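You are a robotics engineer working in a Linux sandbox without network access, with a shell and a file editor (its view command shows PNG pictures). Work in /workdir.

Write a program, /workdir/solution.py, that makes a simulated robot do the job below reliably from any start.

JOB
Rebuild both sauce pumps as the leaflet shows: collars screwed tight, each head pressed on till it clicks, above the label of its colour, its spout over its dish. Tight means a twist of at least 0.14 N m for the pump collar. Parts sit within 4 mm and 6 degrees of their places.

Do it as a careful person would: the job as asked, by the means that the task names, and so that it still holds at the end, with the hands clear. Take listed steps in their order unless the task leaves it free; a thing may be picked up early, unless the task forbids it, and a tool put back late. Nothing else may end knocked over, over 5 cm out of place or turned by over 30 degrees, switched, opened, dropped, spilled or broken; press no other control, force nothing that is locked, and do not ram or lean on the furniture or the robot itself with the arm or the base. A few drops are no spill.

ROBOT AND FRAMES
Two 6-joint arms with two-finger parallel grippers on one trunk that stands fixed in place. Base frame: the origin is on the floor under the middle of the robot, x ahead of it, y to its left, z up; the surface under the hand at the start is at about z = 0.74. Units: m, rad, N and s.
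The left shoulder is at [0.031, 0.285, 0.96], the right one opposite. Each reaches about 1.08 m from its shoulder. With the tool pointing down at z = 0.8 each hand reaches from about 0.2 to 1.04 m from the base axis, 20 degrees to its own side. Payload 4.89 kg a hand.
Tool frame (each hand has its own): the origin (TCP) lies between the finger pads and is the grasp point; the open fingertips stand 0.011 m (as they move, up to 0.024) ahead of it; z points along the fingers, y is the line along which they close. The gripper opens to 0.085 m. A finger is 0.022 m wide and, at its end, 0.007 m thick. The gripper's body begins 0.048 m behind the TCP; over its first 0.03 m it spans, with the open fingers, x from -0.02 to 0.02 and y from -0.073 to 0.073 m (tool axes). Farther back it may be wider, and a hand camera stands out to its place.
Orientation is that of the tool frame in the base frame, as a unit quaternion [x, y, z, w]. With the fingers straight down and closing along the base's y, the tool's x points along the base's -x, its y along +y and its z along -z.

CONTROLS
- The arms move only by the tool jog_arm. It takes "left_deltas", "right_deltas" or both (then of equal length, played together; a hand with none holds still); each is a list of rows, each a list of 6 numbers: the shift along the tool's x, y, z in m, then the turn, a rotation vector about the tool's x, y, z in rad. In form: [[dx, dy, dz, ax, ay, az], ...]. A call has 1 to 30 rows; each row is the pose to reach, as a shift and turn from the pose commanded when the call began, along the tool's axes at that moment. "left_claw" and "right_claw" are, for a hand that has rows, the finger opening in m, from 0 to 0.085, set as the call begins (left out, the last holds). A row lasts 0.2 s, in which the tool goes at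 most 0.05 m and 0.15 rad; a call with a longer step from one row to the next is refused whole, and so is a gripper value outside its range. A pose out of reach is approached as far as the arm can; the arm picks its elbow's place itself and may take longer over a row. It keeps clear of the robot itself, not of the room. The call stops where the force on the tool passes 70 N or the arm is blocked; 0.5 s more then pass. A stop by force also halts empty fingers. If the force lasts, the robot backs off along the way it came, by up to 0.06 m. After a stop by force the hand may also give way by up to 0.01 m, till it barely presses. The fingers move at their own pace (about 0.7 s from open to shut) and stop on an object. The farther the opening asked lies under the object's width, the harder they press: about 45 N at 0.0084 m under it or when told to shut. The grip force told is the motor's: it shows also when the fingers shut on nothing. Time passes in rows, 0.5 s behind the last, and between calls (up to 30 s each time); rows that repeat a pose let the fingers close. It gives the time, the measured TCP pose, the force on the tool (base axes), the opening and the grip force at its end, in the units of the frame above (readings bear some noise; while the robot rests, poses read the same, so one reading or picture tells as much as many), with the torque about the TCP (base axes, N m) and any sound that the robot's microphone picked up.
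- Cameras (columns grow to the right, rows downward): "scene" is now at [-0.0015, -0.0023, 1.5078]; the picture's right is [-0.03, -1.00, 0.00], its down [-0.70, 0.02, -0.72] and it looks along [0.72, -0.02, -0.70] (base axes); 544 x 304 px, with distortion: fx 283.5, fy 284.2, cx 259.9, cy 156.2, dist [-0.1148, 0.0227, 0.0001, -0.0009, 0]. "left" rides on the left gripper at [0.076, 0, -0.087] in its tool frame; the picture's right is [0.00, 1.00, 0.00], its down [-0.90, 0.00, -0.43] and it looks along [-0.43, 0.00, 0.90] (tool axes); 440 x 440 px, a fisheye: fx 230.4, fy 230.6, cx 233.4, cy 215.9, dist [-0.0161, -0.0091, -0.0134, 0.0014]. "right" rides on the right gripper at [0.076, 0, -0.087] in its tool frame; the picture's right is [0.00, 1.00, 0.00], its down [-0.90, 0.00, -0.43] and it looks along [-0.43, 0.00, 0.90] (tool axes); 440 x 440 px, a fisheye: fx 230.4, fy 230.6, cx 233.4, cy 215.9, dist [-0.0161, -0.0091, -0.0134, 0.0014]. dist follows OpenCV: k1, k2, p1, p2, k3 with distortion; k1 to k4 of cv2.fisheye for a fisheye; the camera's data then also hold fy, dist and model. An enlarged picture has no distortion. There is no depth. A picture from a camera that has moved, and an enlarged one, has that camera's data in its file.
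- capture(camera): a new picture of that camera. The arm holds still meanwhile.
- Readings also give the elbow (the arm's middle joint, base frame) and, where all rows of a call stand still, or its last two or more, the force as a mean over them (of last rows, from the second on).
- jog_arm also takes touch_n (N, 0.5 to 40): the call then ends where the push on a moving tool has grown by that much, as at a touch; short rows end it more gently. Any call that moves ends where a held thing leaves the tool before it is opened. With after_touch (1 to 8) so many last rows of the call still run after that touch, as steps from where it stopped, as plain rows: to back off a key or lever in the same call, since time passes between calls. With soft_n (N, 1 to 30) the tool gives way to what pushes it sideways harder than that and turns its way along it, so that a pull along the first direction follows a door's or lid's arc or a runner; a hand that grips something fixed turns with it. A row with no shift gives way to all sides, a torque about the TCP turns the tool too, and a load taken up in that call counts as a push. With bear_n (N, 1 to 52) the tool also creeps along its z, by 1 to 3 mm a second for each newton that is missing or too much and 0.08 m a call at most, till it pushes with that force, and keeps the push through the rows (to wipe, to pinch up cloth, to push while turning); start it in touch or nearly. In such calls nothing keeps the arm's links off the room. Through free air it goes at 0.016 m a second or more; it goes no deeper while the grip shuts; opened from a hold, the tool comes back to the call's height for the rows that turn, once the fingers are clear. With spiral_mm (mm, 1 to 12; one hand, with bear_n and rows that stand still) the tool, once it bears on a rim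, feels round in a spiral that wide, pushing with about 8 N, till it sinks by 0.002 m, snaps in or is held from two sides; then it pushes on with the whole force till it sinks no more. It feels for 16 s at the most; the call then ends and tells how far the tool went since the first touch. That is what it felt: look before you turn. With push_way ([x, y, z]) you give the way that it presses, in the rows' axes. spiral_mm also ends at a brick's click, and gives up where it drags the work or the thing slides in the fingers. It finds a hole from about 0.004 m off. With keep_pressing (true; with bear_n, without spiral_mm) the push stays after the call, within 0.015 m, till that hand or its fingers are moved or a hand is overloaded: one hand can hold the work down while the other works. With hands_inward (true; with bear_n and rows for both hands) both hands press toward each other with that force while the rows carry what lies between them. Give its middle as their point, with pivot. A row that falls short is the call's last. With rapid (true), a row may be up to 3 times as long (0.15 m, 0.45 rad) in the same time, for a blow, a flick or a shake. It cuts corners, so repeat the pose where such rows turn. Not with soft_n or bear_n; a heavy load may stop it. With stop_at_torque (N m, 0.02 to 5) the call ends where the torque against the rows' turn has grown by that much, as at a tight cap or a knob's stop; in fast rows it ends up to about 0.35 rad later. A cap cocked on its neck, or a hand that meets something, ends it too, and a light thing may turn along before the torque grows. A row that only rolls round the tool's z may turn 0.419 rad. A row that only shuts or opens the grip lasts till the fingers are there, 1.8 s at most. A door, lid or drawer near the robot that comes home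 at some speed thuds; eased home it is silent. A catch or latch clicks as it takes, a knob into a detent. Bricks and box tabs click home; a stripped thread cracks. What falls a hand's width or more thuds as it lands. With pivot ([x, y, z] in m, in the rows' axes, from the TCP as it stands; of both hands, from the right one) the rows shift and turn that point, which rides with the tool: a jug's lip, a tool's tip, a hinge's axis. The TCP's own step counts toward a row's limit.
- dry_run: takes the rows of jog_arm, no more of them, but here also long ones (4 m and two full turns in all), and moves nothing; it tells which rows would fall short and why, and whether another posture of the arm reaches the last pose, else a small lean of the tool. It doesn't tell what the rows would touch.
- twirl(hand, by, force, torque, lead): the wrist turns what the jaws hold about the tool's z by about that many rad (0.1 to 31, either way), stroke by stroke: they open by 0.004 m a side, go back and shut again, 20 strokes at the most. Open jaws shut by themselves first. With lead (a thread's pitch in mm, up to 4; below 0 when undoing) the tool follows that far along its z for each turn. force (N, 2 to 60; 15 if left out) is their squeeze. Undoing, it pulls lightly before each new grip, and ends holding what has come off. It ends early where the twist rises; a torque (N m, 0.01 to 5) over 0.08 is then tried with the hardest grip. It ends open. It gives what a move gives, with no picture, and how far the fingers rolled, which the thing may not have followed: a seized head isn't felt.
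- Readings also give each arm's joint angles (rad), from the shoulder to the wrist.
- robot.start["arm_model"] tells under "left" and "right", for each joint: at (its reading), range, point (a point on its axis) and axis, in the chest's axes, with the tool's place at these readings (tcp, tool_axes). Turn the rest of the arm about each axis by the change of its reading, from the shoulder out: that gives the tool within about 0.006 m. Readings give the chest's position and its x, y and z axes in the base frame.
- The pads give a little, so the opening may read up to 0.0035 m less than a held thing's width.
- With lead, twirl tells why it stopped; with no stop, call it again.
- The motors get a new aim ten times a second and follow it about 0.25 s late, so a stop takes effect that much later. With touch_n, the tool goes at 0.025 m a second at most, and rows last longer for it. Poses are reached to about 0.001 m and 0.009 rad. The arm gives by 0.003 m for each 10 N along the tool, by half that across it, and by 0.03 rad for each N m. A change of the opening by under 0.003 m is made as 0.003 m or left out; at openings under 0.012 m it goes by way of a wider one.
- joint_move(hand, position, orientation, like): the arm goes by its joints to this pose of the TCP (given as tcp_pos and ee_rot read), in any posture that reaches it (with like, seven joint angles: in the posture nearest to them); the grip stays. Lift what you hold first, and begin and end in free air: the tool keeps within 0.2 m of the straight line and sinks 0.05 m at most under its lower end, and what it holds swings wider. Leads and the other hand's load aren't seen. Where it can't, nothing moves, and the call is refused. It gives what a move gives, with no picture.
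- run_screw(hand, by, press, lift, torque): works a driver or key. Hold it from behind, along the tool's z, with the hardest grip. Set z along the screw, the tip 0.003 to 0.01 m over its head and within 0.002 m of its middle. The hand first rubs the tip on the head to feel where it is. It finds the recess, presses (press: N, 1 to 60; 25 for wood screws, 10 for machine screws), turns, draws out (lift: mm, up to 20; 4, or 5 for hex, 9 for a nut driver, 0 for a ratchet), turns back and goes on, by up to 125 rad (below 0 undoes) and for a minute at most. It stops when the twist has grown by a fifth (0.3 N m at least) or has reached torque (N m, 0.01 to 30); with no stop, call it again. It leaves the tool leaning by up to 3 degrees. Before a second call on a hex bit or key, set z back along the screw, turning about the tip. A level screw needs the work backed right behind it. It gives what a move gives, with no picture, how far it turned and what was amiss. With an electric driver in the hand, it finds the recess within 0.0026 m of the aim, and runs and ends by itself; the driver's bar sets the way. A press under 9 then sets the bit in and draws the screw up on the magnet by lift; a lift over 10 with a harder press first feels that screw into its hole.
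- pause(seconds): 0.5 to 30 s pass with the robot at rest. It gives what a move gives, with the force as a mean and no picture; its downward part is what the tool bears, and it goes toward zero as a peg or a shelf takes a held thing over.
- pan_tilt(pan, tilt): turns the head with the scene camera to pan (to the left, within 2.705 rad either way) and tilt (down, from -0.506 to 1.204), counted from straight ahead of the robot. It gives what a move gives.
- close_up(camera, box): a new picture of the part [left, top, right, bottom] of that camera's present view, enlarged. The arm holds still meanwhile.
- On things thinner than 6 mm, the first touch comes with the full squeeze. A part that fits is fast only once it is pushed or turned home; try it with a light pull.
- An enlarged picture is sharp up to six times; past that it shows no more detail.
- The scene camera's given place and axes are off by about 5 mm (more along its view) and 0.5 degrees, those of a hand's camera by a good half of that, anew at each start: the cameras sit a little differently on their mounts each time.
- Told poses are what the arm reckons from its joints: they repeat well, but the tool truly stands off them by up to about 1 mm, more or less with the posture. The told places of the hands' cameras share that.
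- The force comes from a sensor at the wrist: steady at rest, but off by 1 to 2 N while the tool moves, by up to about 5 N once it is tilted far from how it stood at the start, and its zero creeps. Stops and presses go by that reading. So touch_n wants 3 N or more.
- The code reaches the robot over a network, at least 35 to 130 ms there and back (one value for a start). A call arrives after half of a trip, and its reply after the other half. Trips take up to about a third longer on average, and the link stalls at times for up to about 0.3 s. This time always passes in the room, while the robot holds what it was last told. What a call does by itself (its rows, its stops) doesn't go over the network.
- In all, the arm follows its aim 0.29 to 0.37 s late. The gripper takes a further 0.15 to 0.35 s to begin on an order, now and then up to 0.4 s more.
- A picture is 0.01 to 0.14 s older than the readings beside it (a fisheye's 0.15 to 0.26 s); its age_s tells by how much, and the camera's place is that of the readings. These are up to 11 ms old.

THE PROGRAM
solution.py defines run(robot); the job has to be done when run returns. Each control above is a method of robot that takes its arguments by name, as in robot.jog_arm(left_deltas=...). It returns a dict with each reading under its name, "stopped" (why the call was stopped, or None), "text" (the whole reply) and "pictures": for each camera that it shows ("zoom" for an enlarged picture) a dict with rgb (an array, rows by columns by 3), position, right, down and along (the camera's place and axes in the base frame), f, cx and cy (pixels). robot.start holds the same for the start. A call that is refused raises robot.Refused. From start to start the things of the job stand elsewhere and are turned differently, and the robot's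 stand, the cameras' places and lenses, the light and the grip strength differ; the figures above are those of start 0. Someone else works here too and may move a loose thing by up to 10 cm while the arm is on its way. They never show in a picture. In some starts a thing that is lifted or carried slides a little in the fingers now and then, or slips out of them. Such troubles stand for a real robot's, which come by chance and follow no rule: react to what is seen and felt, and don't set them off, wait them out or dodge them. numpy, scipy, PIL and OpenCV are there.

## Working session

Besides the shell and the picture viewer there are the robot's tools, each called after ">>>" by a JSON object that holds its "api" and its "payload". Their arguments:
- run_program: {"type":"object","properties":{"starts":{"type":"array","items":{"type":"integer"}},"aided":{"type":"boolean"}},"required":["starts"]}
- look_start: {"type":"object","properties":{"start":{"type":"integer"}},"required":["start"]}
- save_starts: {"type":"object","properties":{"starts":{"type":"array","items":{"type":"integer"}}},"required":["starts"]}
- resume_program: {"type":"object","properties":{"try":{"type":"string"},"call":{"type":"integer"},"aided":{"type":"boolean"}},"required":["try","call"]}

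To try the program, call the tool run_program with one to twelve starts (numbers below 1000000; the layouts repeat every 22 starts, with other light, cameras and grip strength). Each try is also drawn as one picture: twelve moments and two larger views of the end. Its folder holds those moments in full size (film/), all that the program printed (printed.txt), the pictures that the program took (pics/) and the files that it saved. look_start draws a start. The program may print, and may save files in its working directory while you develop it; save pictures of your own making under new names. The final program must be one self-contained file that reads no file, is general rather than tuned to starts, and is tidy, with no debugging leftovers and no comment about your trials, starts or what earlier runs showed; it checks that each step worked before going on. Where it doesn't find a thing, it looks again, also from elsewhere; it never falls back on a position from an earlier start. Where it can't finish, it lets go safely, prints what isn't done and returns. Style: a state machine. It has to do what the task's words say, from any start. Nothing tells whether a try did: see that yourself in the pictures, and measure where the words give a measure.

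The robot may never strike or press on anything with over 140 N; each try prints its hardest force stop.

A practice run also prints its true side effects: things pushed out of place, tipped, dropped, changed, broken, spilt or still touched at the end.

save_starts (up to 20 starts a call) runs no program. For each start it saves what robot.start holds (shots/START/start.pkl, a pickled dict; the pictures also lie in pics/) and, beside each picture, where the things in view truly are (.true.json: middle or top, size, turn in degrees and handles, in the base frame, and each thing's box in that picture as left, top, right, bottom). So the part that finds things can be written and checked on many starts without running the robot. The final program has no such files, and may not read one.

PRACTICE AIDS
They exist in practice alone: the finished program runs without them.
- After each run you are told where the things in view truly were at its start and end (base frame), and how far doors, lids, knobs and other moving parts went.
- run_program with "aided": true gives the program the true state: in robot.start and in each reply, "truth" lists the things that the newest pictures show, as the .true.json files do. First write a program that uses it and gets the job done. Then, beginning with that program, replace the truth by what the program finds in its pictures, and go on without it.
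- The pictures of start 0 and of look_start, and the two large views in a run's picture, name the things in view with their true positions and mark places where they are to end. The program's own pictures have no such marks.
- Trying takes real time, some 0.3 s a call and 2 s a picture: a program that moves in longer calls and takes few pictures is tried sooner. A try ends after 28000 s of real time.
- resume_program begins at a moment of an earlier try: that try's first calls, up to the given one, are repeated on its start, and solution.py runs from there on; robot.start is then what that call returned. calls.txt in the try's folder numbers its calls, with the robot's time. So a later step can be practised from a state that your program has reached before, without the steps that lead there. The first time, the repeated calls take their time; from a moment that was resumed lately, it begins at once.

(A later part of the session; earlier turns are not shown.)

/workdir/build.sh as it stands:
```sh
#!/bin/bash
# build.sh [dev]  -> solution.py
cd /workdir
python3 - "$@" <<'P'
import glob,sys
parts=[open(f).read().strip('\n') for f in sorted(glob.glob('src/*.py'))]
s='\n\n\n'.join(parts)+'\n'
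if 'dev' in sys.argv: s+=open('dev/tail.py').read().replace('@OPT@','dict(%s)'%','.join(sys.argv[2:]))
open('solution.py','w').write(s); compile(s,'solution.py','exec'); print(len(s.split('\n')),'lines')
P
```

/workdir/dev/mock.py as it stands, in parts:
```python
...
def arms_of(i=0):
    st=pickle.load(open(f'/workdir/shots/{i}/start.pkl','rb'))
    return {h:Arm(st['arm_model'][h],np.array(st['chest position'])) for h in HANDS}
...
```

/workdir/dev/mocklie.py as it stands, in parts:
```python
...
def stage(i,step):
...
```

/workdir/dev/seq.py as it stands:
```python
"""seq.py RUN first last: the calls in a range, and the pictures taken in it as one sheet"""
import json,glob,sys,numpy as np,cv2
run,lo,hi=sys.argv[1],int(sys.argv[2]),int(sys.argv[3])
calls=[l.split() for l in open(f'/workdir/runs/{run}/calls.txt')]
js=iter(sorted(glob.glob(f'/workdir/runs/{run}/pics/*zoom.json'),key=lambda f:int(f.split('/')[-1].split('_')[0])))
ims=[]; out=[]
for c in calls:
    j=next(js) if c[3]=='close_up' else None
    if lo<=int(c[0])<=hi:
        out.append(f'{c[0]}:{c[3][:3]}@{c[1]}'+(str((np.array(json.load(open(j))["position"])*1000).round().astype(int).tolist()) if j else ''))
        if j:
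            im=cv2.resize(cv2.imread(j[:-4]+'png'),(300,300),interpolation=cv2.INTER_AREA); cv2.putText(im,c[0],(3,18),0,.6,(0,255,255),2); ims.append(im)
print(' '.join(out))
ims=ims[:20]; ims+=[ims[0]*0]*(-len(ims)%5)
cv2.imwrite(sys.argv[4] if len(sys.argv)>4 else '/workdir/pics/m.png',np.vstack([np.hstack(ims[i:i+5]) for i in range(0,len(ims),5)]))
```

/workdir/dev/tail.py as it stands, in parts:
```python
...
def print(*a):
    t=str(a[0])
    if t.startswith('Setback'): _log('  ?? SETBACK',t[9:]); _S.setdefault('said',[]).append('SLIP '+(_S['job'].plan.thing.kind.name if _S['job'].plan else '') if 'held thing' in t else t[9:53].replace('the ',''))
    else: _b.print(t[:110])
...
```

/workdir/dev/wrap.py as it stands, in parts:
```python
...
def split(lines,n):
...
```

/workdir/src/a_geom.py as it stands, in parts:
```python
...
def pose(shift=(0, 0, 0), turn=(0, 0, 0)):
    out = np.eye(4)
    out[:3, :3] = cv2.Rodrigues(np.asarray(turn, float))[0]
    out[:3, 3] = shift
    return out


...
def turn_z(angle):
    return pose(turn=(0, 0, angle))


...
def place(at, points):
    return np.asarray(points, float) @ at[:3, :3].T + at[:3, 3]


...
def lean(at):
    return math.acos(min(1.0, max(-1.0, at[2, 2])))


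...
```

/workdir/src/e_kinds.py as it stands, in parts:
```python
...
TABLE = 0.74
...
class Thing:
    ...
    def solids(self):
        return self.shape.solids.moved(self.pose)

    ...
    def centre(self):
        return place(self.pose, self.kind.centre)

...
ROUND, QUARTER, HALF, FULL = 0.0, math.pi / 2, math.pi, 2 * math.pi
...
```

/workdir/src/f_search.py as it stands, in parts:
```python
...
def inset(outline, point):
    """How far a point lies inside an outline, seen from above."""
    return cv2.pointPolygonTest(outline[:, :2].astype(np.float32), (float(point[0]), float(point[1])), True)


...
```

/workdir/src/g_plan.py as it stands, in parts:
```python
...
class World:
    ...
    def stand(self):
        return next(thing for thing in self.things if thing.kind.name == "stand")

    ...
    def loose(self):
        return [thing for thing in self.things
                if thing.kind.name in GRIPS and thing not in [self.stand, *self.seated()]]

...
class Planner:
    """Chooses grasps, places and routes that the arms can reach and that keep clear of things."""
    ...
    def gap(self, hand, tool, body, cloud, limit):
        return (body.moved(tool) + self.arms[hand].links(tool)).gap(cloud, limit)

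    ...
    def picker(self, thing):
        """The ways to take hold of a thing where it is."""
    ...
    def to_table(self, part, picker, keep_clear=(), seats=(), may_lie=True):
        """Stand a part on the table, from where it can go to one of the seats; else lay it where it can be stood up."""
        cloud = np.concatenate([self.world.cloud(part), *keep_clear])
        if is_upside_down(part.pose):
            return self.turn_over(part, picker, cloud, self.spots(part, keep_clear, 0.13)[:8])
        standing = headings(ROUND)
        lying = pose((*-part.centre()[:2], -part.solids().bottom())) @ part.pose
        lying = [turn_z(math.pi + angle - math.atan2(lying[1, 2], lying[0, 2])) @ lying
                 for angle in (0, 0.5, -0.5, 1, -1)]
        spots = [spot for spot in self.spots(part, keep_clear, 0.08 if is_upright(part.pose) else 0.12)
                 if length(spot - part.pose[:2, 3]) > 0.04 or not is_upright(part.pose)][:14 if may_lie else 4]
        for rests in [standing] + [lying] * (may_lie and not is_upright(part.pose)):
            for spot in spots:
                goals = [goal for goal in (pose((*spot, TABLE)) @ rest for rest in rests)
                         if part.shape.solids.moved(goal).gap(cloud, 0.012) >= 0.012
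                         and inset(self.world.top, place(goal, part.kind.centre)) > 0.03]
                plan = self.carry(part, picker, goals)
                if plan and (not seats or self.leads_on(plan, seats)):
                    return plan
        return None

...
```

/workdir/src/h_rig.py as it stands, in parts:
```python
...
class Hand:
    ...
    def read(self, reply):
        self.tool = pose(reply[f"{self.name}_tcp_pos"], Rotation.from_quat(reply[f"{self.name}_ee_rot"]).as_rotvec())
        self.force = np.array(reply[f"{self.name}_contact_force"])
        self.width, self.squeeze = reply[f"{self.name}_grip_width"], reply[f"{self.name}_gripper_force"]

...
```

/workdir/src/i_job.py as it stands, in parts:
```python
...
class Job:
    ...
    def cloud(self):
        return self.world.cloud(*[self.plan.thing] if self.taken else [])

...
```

```bash
cd /workdir/dev && cat > mockspot.py <<'P'
"""where lying parts are stood up: mockspot.py SEED N"""
from mock import *
arms=arms_of(); rng=np.random.default_rng(int(sys.argv[1]))
exec(open('mocklie.py').read().split('only=')[0].split('rng=np.random.default_rng(int(sys.argv[1]))')[1])
sp=Planner.spots
for n in range(int(sys.argv[2])):
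    i=rng.integers(20); name,step=[('cream head',9),('red head',9),('barrel',4),('piston',7)][rng.integers(4)]
    w,P=stage(i,step); part=rng.choice([t for t in w.loose() if t.kind.name==name]); home=part.pose[:3,3].copy()
    for _ in range(300):
        rest=part.kind.rests[1+rng.integers(2 if 'head' in name else 1)][0]
        part.pose=pose((*((home[:2]+w.stand.pose[:2,3])/2+rng.normal(size=2)*.06),TABLE))@turn_z(rng.uniform(0,FULL))@rest
        if part.solids().gap(w.cloud(part),.004)>=.003 and inset(w.top,part.centre())>.03: break
    seats=[s for s in w.seats if s.step==step and s.kind is part.kind]; out=[]
    for b in (.12,.17):
        Planner.spots=lambda s,p,k,border=.08: sp(s,p,k,b if border>.1 else border)
        t0=time.time(); p=P.to_table(part,P.picker(part),seats=seats)
        out.append('NONE' if not p else '%s inset %3.0f lean %2.0f cost %.1f %2.0fs'%((p.goal[:2,3]*1000).round(),inset(w.top,place(p.goal,part.kind.centre*(0,0,1)))*1000,math.degrees(lean(p.goal)),p.cost,time.time()-t0))
    print(n,i,name[:6],(part.centre()[:2]*1000).round(),' | '.join(out),flush=True)
P
(OMP_NUM_THREADS=1 timeout 560 python3 mockspot.py 1 16 > /tmp/u1.txt 2>&1 &) ; OMP_NUM_THREADS=1 timeout 560 python3 mockspot.py 2 16; sleep 10; cat /tmp/u1.txt
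```

```text
0 16 red he [ 710. -314.] [ 740. -260.] inset 118 lean  0 cost 0.8  1s | [ 800. -260.] inset 178 lean  0 cost 0.8  0s
1 5 piston [790. 249.] [ 710. -155.] inset 139 lean  0 cost 4.2  1s | [ 740. -155.] inset 169 lean  0 cost 4.2  1s
2 7 red he [ 915. -205.] [ 710. -215.] inset 138 lean  0 cost 2.4  1s | [ 740. -215.] inset 168 lean  0 cost 2.4  1s
3 3 piston [ 649. -138.] [785. 100.] inset 214 lean  0 cost 2.9  1s | [785. 100.] inset 214 lean  0 cost 2.9  1s
4 11 barrel [ 879. -341.] [771.  70.] inset 139 lean 88 cost 2.6  3s | [801.  70.] inset 169 lean 88 cost 2.7  2s
5 2 barrel [ 802. -171.] [ 830. -170.] inset 258 lean  0 cost 1.9  1s | [ 830. -170.] inset 258 lean  0 cost 1.9  1s
6 2 piston [877. 192.] [ 710. -155.] inset 138 lean  0 cost 3.6  1s | [770. 220.] inset 198 lean  0 cost 3.4  0s
7 8 piston [ 736. -159.] [ 770. -155.] inset 198 lean  0 cost 2.6  1s | [ 770. -155.] inset 198 lean  0 cost 2.6  1s
8 7 cream  [629. 331.] [695. 175.] inset 123 lean  0 cost 0.8  1s | [740. 175.] inset 168 lean  0 cost 0.8  1s
9 9 red he [638. -55.] [695. -50.] inset 123 lean  0 cost 0.7  0s | [740. -50.] inset 168 lean  0 cost 0.8  0s
10 10 piston [863. 167.] [710. 175.] inset 137 lean  0 cost 2.7  1s | [740. 175.] inset 167 lean  0 cost 2.7  0s
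11 9 cream  [986. 360.] [717.  -9.] inset 133 lean 74 cost 2.5  3s | [762. 382.] inset 168 lean 74 cost 2.2 17s
12 19 red he [ 782. -209.] [695. 130.] inset 123 lean  0 cost 1.2  0s | [ 800. -215.] inset 228 lean  0 cost 1.2  0s
13 12 barrel [ 854. -264.] [ 845. -275.] inset 223 lean  0 cost 3.8  2s | [ 845. -275.] inset 223 lean  0 cost 3.8  2s
14 8 red he [ 772. -159.] [ 710. -125.] inset 138 lean  0 cost 1.6  1s | [ 740. -125.] inset 168 lean  0 cost 1.6  1s
15 9 cream  [1006.  375.] [695. 325.] inset 123 lean  0 cost 3.2  2s | [740. 340.] inset 168 lean  0 cost 3.2  2s
0 9 barrel [765. 330.] [740. -50.] inset 168 lean  0 cost 1.1  1s | [755. -50.] inset 183 lean  0 cost 1.1  0s
1 19 barrel [ 670. -261.] [ 800. -215.] inset 228 lean  0 cost 1.1  0s | [ 800. -215.] inset 228 lean  0 cost 1.1  0s
2 16 red he [ 803. -254.] [ 740. -245.] inset 118 lean  0 cost 0.7  1s | [ 800. -260.] inset 178 lean  0 cost 0.7  0s
3 0 piston [ 998. -192.] [ 734. -312.] inset 139 lean 94 cost 4.8  3s | [ 749. -312.] inset 154 lean 94 cost 4.8  3s
4 5 cream  [690. 266.] [695. 220.] inset 124 lean  0 cost 1.1  1s | [740. 235.] inset 169 lean  0 cost 1.2  0s
5 5 piston [812. 274.] [ 755. -155.] inset 139 lean 94 cost 3.5  1s | [869. 183.] inset 274 lean 94 cost 3.4  2s
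6 13 piston [818. -22.] NONE | NONE
7 17 piston [844. 179.] [ 755. -170.] inset 183 lean  0 cost 3.6  1s | [ 755. -170.] inset 183 lean  0 cost 3.6  1s
```

```bash
cd /workdir && sed -i 's/self.spots(part, keep_clear, 0.13)\[:8\]/self.spots(part, keep_clear, 0.17)[:8]/; s/0.08 if is_upright(part.pose) else 0.12)/0.08 if is_upright(part.pose) else 0.17)/' src/g_plan.py && grep -n "0.17)" src/g_plan.py; awk '$4=="pause"' runs/042_start107/calls.txt; n=$(awk '$4=="pause"{print $1; exit}' runs/042_start107/calls.txt); python3 dev/seq.py 042_start107 $((n-62)) $((n+8)) pics/a.png | fold -w 220
```

```text
347:            return self.turn_over(part, picker, cloud, self.spots(part, keep_clear, 0.17)[:8])
352:        spots = [spot for spot in self.spots(part, keep_clear, 0.08 if is_upright(part.pose) else 0.17)
181 297.4 s pause
359 672.4 s pause
119:jog@168.9 120:clo@168.9[706, 112, 1075] 121:jog@175.9 122:jog@177.4 123:clo@177.5[707, 55, 901] 124:jog@181.5 125:jog@183.6 126:jog@184.9 127:jog@188.6 128:clo@188.7[696, -33, 980] 129:clo@188.8[696, -33, 980] 130:jo
g@190.3 131:clo@190.4[725, -64, 970] 132:jog@196.7 133:jog@198.0 134:jog@199.5 135:clo@199.6[726, -63, 914] 136:jog@205.6 137:clo@205.7[642, -379, 919] 138:jog@209.6 139:jog@210.9 140:jog@212.2 141:jog@220.6 142:jog@221.
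7 143:clo@221.8[789, 84, 998] 144:clo@221.9[789, 84, 998] 145:jog@223.5 146:clo@223.5[817, 26, 990] 147:jog@229.7 148:jog@232.1 149:jog@234.5 150:jog@236.9 151:jog@239.3 152:jog@241.6 153:jog@244.0 154:jog@245.7 155:jog@
247.3 156:clo@247.3[788, 86, 999] 157:clo@247.4[788, 86, 999] 158:jog@249.0 159:clo@249.1[817, 25, 990] 160:jog@255.2 161:jog@257.6 162:jog@260.0 163:jog@262.2 164:jog@264.4 165:jog@266.8 166:jog@269.0 167:jog@270.7 168:
jog@272.3 169:clo@272.4[787, 86, 999] 170:clo@272.4[787, 86, 999] 171:jog@274.0 172:clo@274.1[816, 25, 989] 173:jog@280.2 174:jog@282.4 175:jog@284.8 176:jog@287.1 177:jog@289.4 178:jog@291.8 179:jog@294.1 180:jog@295.8 
181:pau@297.4 182:jog@306.0 183:clo@306.0[623, -385, 896] 184:jog@308.7 185:jog@309.8 186:jog@311.3 187:clo@311.4[641, -380, 920] 188:jog@314.4 189:clo@314.5[613, -402, 914]
```

View /workdir/pics/a.png

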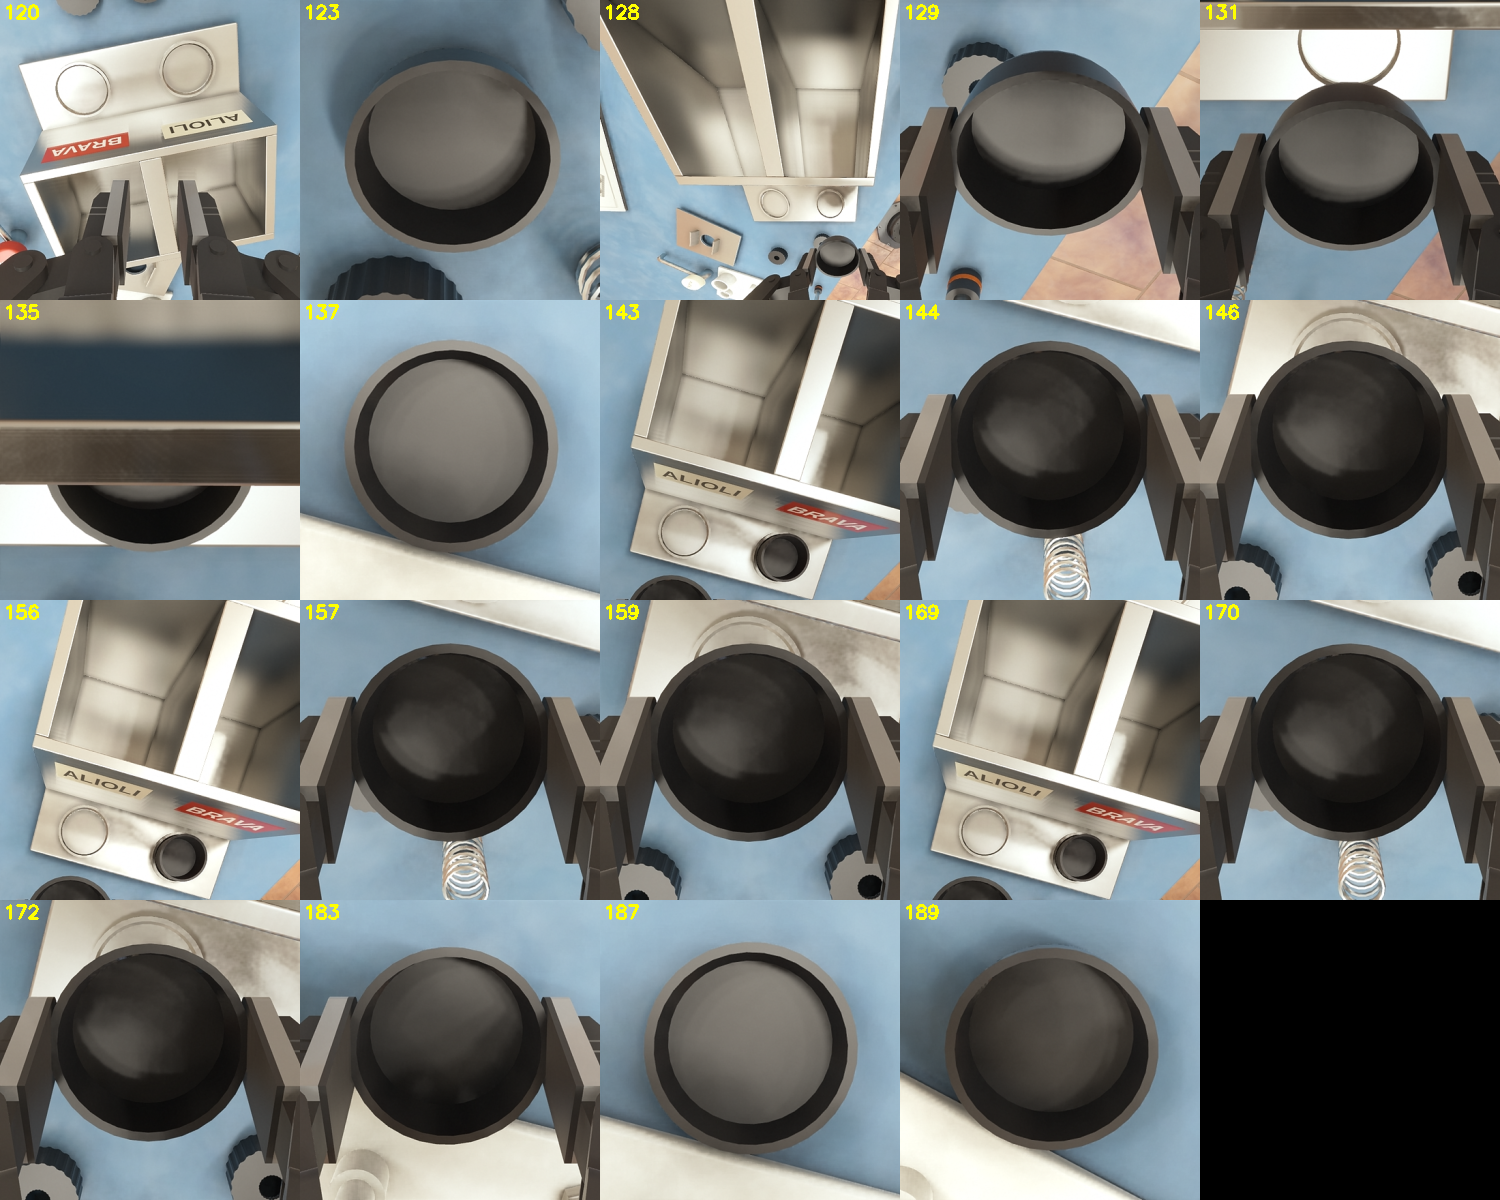

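```bash
cd /workdir && ./build.sh dev
```

```text
2479 lines
```

>>> {"api": "run_program", "payload": {"starts": [107,108,120,20], "aided": true}}

```text
start 107: the program ran to its end; ended at 857 s after 369 calls; force stops 0; side effects: none; picture: runs/043_start107/film.png
truly, at the start (base frame, m): twin pump stand middle [0.886, -0.023, 0.792], turned -155.0 degrees; pump lid middle [0.915, 0.212, 0.753], turned -95.0 degrees; pump barrel middle [0.821, 0.481, 0.801], turned -1.0 degrees; valve ball middle [0.663, 0.346, 0.748], turned 9.0 degrees; pump spring middle [0.69, 0.184, 0.765], turned -95.0 degrees; pump piston middle [0.617, 0.252, 0.784], turned 51.0 degrees; drip dish middle [0.674, -0.043, 0.748], turned -28.0 degrees; pump lid middle [0.816, -0.239, 0.753], turned -93.0 degrees; pump barrel middle [0.658, -0.463, 0.801], turned -30.0 degrees; pump spring middle [0.879, -0.434, 0.765], turned -72.0 degrees; pump piston middle [0.966, -0.459, 0.785], turned -145.0 degrees; drip dish middle [0.661, -0.374, 0.748], turned 105.0 degrees; pump collar middle [0.757, 0.183, 0.748], turned -44.0 degrees; cream pump head middle [0.963, 0.323, 0.763], turned 77.0 degrees; pump collar middle [0.67, 0.097, 0.748], turned -103.0 degrees; red pump head middle [0.621, -0.188, 0.763], turned -143.0 degrees
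truly, at the end (base frame, m): twin pump stand middle [0.772, -0.029, 0.792], turned -154.0 degrees; pump lid middle [0.737, -0.086, 0.851], turned -155.0 degrees; pump barrel middle [0.839, -0.038, 0.822], turned -67.0 degrees; valve ball middle [0.737, -0.086, 0.775], turned -18.0 degrees; pump spring middle [0.839, -0.038, 0.81], turned -31.0 degrees; pump piston middle [0.736, -0.087, 0.879], turned 16.0 degrees; drip dish middle [0.694, 0.006, 0.76], turned 87.0 degrees; pump lid middle [0.838, -0.038, 0.851], turned -155.0 degrees; pump barrel middle [0.736, -0.087, 0.822], turned -156.0 degrees; pump spring middle [0.737, -0.087, 0.81], turned 1.0 degrees; pump piston middle [0.839, -0.038, 0.879], turned -117.0 degrees; drip dish middle [0.795, 0.055, 0.76], turned -170.0 degrees; pump collar middle [0.839, -0.038, 0.879], turned 113.0 degrees; cream pump head middle [0.822, 0.0, 0.933], turned -155.0 degrees; pump collar middle [0.736, -0.087, 0.879], turned -18.0 degrees; red pump head middle [0.718, -0.049, 0.933], turned -154.0 degrees
Both pumps are rebuilt.

sim 857 s, real 1016 s, 369 calls, 133 pics

start 108: the program ran to its end; ended at 915 s after 414 calls; force stops 0; side effects: none; picture: runs/043_start108/film.png
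truly, at the start (base frame, m): twin pump stand middle [0.841, -0.062, 0.792], turned 85.0 degrees; pump lid middle [0.826, 0.168, 0.753], turned 103.0 degrees; pump barrel middle [0.65, 0.246, 0.801], turned 114.0 degrees; valve ball middle [0.792, 0.295, 0.756], turned -157.0 degrees; pump spring middle [0.679, 0.034, 0.765], turned -84.0 degrees; pump piston middle [0.799, 0.401, 0.784], turned -75.0 degrees; drip dish middle [0.661, -0.059, 0.748], turned 164.0 degrees; pump lid middle [0.829, -0.283, 0.753], turned -98.0 degrees; pump barrel middle [0.697, -0.277, 0.801], turned -122.0 degrees; pump spring middle [0.671, -0.168, 0.765], turned -158.0 degrees; pump piston middle [0.95, -0.301, 0.785], turned 158.0 degrees; drip dish middle [0.601, -0.239, 0.748], turned 123.0 degrees; pump collar middle [0.67, 0.379, 0.748], turned 146.0 degrees; cream pump head middle [0.952, 0.195, 0.763], turned 14.0 degrees; pump collar middle [0.626, -0.348, 0.748], turned 65.0 degrees; red pump head middle [0.68, -0.421, 0.765], turned 102.0 degrees
truly, at the end (base frame, m): twin pump stand middle [0.82, -0.145, 0.792], turned 91.0 degrees; pump lid middle [0.782, -0.09, 0.851], turned 90.0 degrees; pump barrel middle [0.782, -0.09, 0.822], turned 90.0 degrees; pump spring middle [0.781, -0.09, 0.81], turned -113.0 degrees; pump piston middle [0.783, -0.09, 0.879], turned 44.0 degrees; drip dish middle [0.885, -0.089, 0.76], turned 166.0 degrees; pump lid middle [0.784, -0.202, 0.851], turned -90.0 degrees; pump barrel middle [0.784, -0.201, 0.822], turned 89.0 degrees; pump spring middle [0.783, -0.202, 0.81], turned -167.0 degrees; pump piston middle [0.784, -0.202, 0.879], turned 155.0 degrees; drip dish middle [0.886, -0.201, 0.76], turned 124.0 degrees; pump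 collar middle [0.782, -0.09, 0.879], turned -50.0 degrees; cream pump head middle [0.826, -0.201, 0.933], turned 91.0 degrees; pump collar middle [0.784, -0.201, 0.879], turned -56.0 degrees; red pump head middle [0.825, -0.089, 0.933], turned 91.0 degrees
Both pumps are rebuilt.
stand is not where it was.
sim 915 s, real 1054 s, 414 calls, 154 pics

start 120: the program ran to its end; ended at 1054 s after 483 calls; force stops 0; side effects: none; picture: runs/043_start120/film.png
truly, at the start (base frame, m): twin pump stand middle [0.898, -0.009, 0.792], turned 95.0 degrees; pump lid middle [0.884, 0.189, 0.753], turned -84.0 degrees; pump barrel middle [0.844, 0.499, 0.801], turned 51.0 degrees; valve ball middle [0.623, 0.29, 0.748], turned 156.0 degrees; pump spring middle [0.985, 0.334, 0.765], turned -74.0 degrees; pump piston middle [0.804, 0.248, 0.749], turned -39.0 degrees; drip dish middle [0.706, 0.179, 0.748], turned -73.0 degrees; pump lid middle [0.945, -0.212, 0.753], turned -94.0 degrees; pump barrel middle [0.673, -0.465, 0.801], turned -158.0 degrees; valve ball middle [0.775, -0.19, 0.748], turned -157.0 degrees; pump spring middle [0.784, -0.468, 0.765], turned -18.0 degrees; pump piston middle [0.936, -0.336, 0.785], turned 55.0 degrees; drip dish middle [0.674, -0.131, 0.748], turned 26.0 degrees; pump collar middle [0.667, -0.027, 0.748], turned 52.0 degrees; cream pump head middle [0.686, 0.405, 0.771], turned -167.0 degrees; pump collar middle [0.641, -0.256, 0.748], turned -176.0 degrees
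truly, at the end (base frame, m): twin pump stand middle [0.806, -0.008, 0.792], turned 95.0 degrees; pump lid middle [0.774, -0.067, 0.851], turned 94.0 degrees; pump barrel middle [0.764, 0.044, 0.822], turned 3.0 degrees; valve ball middle [0.764, 0.043, 0.775], turned 148.0 degrees; pump spring middle [0.774, -0.067, 0.81], turned -134.0 degrees; pump piston middle [0.765, 0.044, 0.879], turned -43.0 degrees; drip dish middle [0.867, 0.054, 0.76], turned -54.0 degrees; pump lid middle [0.764, 0.045, 0.851], turned -86.0 degrees; pump barrel middle [0.774, -0.067, 0.822], turned -177.0 degrees; valve ball middle [0.774, -0.067, 0.775], turned 24.0 degrees; pump spring middle [0.764, 0.044, 0.81], turned 89.0 degrees; pump piston middle [0.774, -0.067, 0.879], turned 72.0 degrees; drip dish middle [0.876, -0.058, 0.76], turned 32.0 degrees; pump collar middle [0.764, 0.044, 0.879], turned 175.0 degrees; cream pump head middle [0.816, -0.063, 0.933], turned 95.0 degrees; pump collar middle [0.774, -0.067, 0.879], turned -57.0 degrees
Both pumps are rebuilt.
SLIP piston
sim 1054 s, real 1148 s, 483 calls, 178 pics

start 20: the program ran to its end; ended at 908 s after 415 calls; force stops 0; side effects: none; picture: runs/043_start20/film.png
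truly, at the start (base frame, m): twin pump stand middle [0.841, -0.062, 0.792], turned 85.0 degrees; pump lid middle [0.826, 0.169, 0.753], turned 104.0 degrees; pump barrel middle [0.65, 0.247, 0.801], turned 114.0 degrees; valve ball middle [0.792, 0.295, 0.756], turned -157.0 degrees; pump spring middle [0.679, 0.035, 0.765], turned -84.0 degrees; pump piston middle [0.799, 0.401, 0.784], turned -75.0 degrees; drip dish middle [0.661, -0.059, 0.748], turned 164.0 degrees; pump lid middle [0.829, -0.283, 0.753], turned -98.0 degrees; pump barrel middle [0.697, -0.276, 0.801], turned -122.0 degrees; valve ball middle [0.849, -0.541, 0.748], turned 122.0 degrees; pump spring middle [0.671, -0.168, 0.765], turned -158.0 degrees; pump piston middle [0.95, -0.301, 0.785], turned 158.0 degrees; drip dish middle [0.601, -0.239, 0.748], turned 123.0 degrees; pump collar middle [0.67, 0.379, 0.748], turned 146.0 degrees; cream pump head middle [0.952, 0.195, 0.763], turned 14.0 degrees; pump collar middle [0.626, -0.347, 0.748], turned 65.0 degrees
truly, at the end (base frame, m): twin pump stand middle [0.801, -0.113, 0.792], turned 85.0 degrees; pump lid middle [0.77, -0.054, 0.851], turned -96.0 degrees; pump barrel middle [0.77, -0.054, 0.822], turned 85.0 degrees; pump spring middle [0.77, -0.055, 0.81], turned -117.0 degrees; pump piston middle [0.77, -0.054, 0.879], turned -93.0 degrees; drip dish middle [0.873, -0.063, 0.76], turned 159.0 degrees; pump lid middle [0.76, -0.165, 0.851], turned -96.0 degrees; pump barrel middle [0.76, -0.165, 0.822], turned 174.0 degrees; valve ball middle [0.76, -0.165, 0.775], turned 148.0 degrees; pump spring middle [0.76, -0.167, 0.81], turned -130.0 degrees; pump piston middle [0.76, -0.166, 0.879], turned 168.0 degrees; drip dish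 middle [0.863, -0.174, 0.76], turned 118.0 degrees; pump collar middle [0.77, -0.054, 0.879], turned -52.0 degrees; cream pump head middle [0.802, -0.168, 0.932], turned 86.0 degrees; pump collar middle [0.76, -0.165, 0.879], turned -113.0 degrees; red pump head middle [0.812, -0.058, 0.933], turned 85.0 degrees
Both pumps are rebuilt.
collar is not in fingers.
sim 908 s, real 1040 s, 415 calls, 152 pics
```

```bash
cd /workdir && cp -r src bak/src17 && ls runs | tail -20 && cat build.sh && wc -l src/*.py
```

```text
040_start6
040_start7
041_start115
041_start17
041_start4
041_start5
041_start8
041_start9
042_start106
042_start107
042_start108
042_start118
042_start119
042_start120
042_start121
042_start122
043_start107
043_start108
043_start120
043_start20
#!/bin/bash
# build.sh [dev]  -> solution.py
cd /workdir
python3 - "$@" <<'P'
import glob,sys
parts=[open(f).read().strip('\n') for f in sorted(glob.glob('src/*.py'))]
s='\n\n\n'.join(parts)+'\n'
if 'dev' in sys.argv: s+=open('dev/tail.py').read().replace('@OPT@','dict(%s)'%','.join(sys.argv[2:]))
open('solution.py','w').write(s); compile(s,'solution.py','exec'); print(len(s.split('\n')),'lines')
P
   114 src/a_geom.py
   130 src/b_solids.py
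    88 src/c_shapes.py
   111 src/c_zgripper.py
   146 src/d_vision.py
    73 src/e_kinds.py
   286 src/f_search.py
   599 src/g_plan.py
   117 src/h_rig.py
   659 src/i_job.py
  2323 total
```

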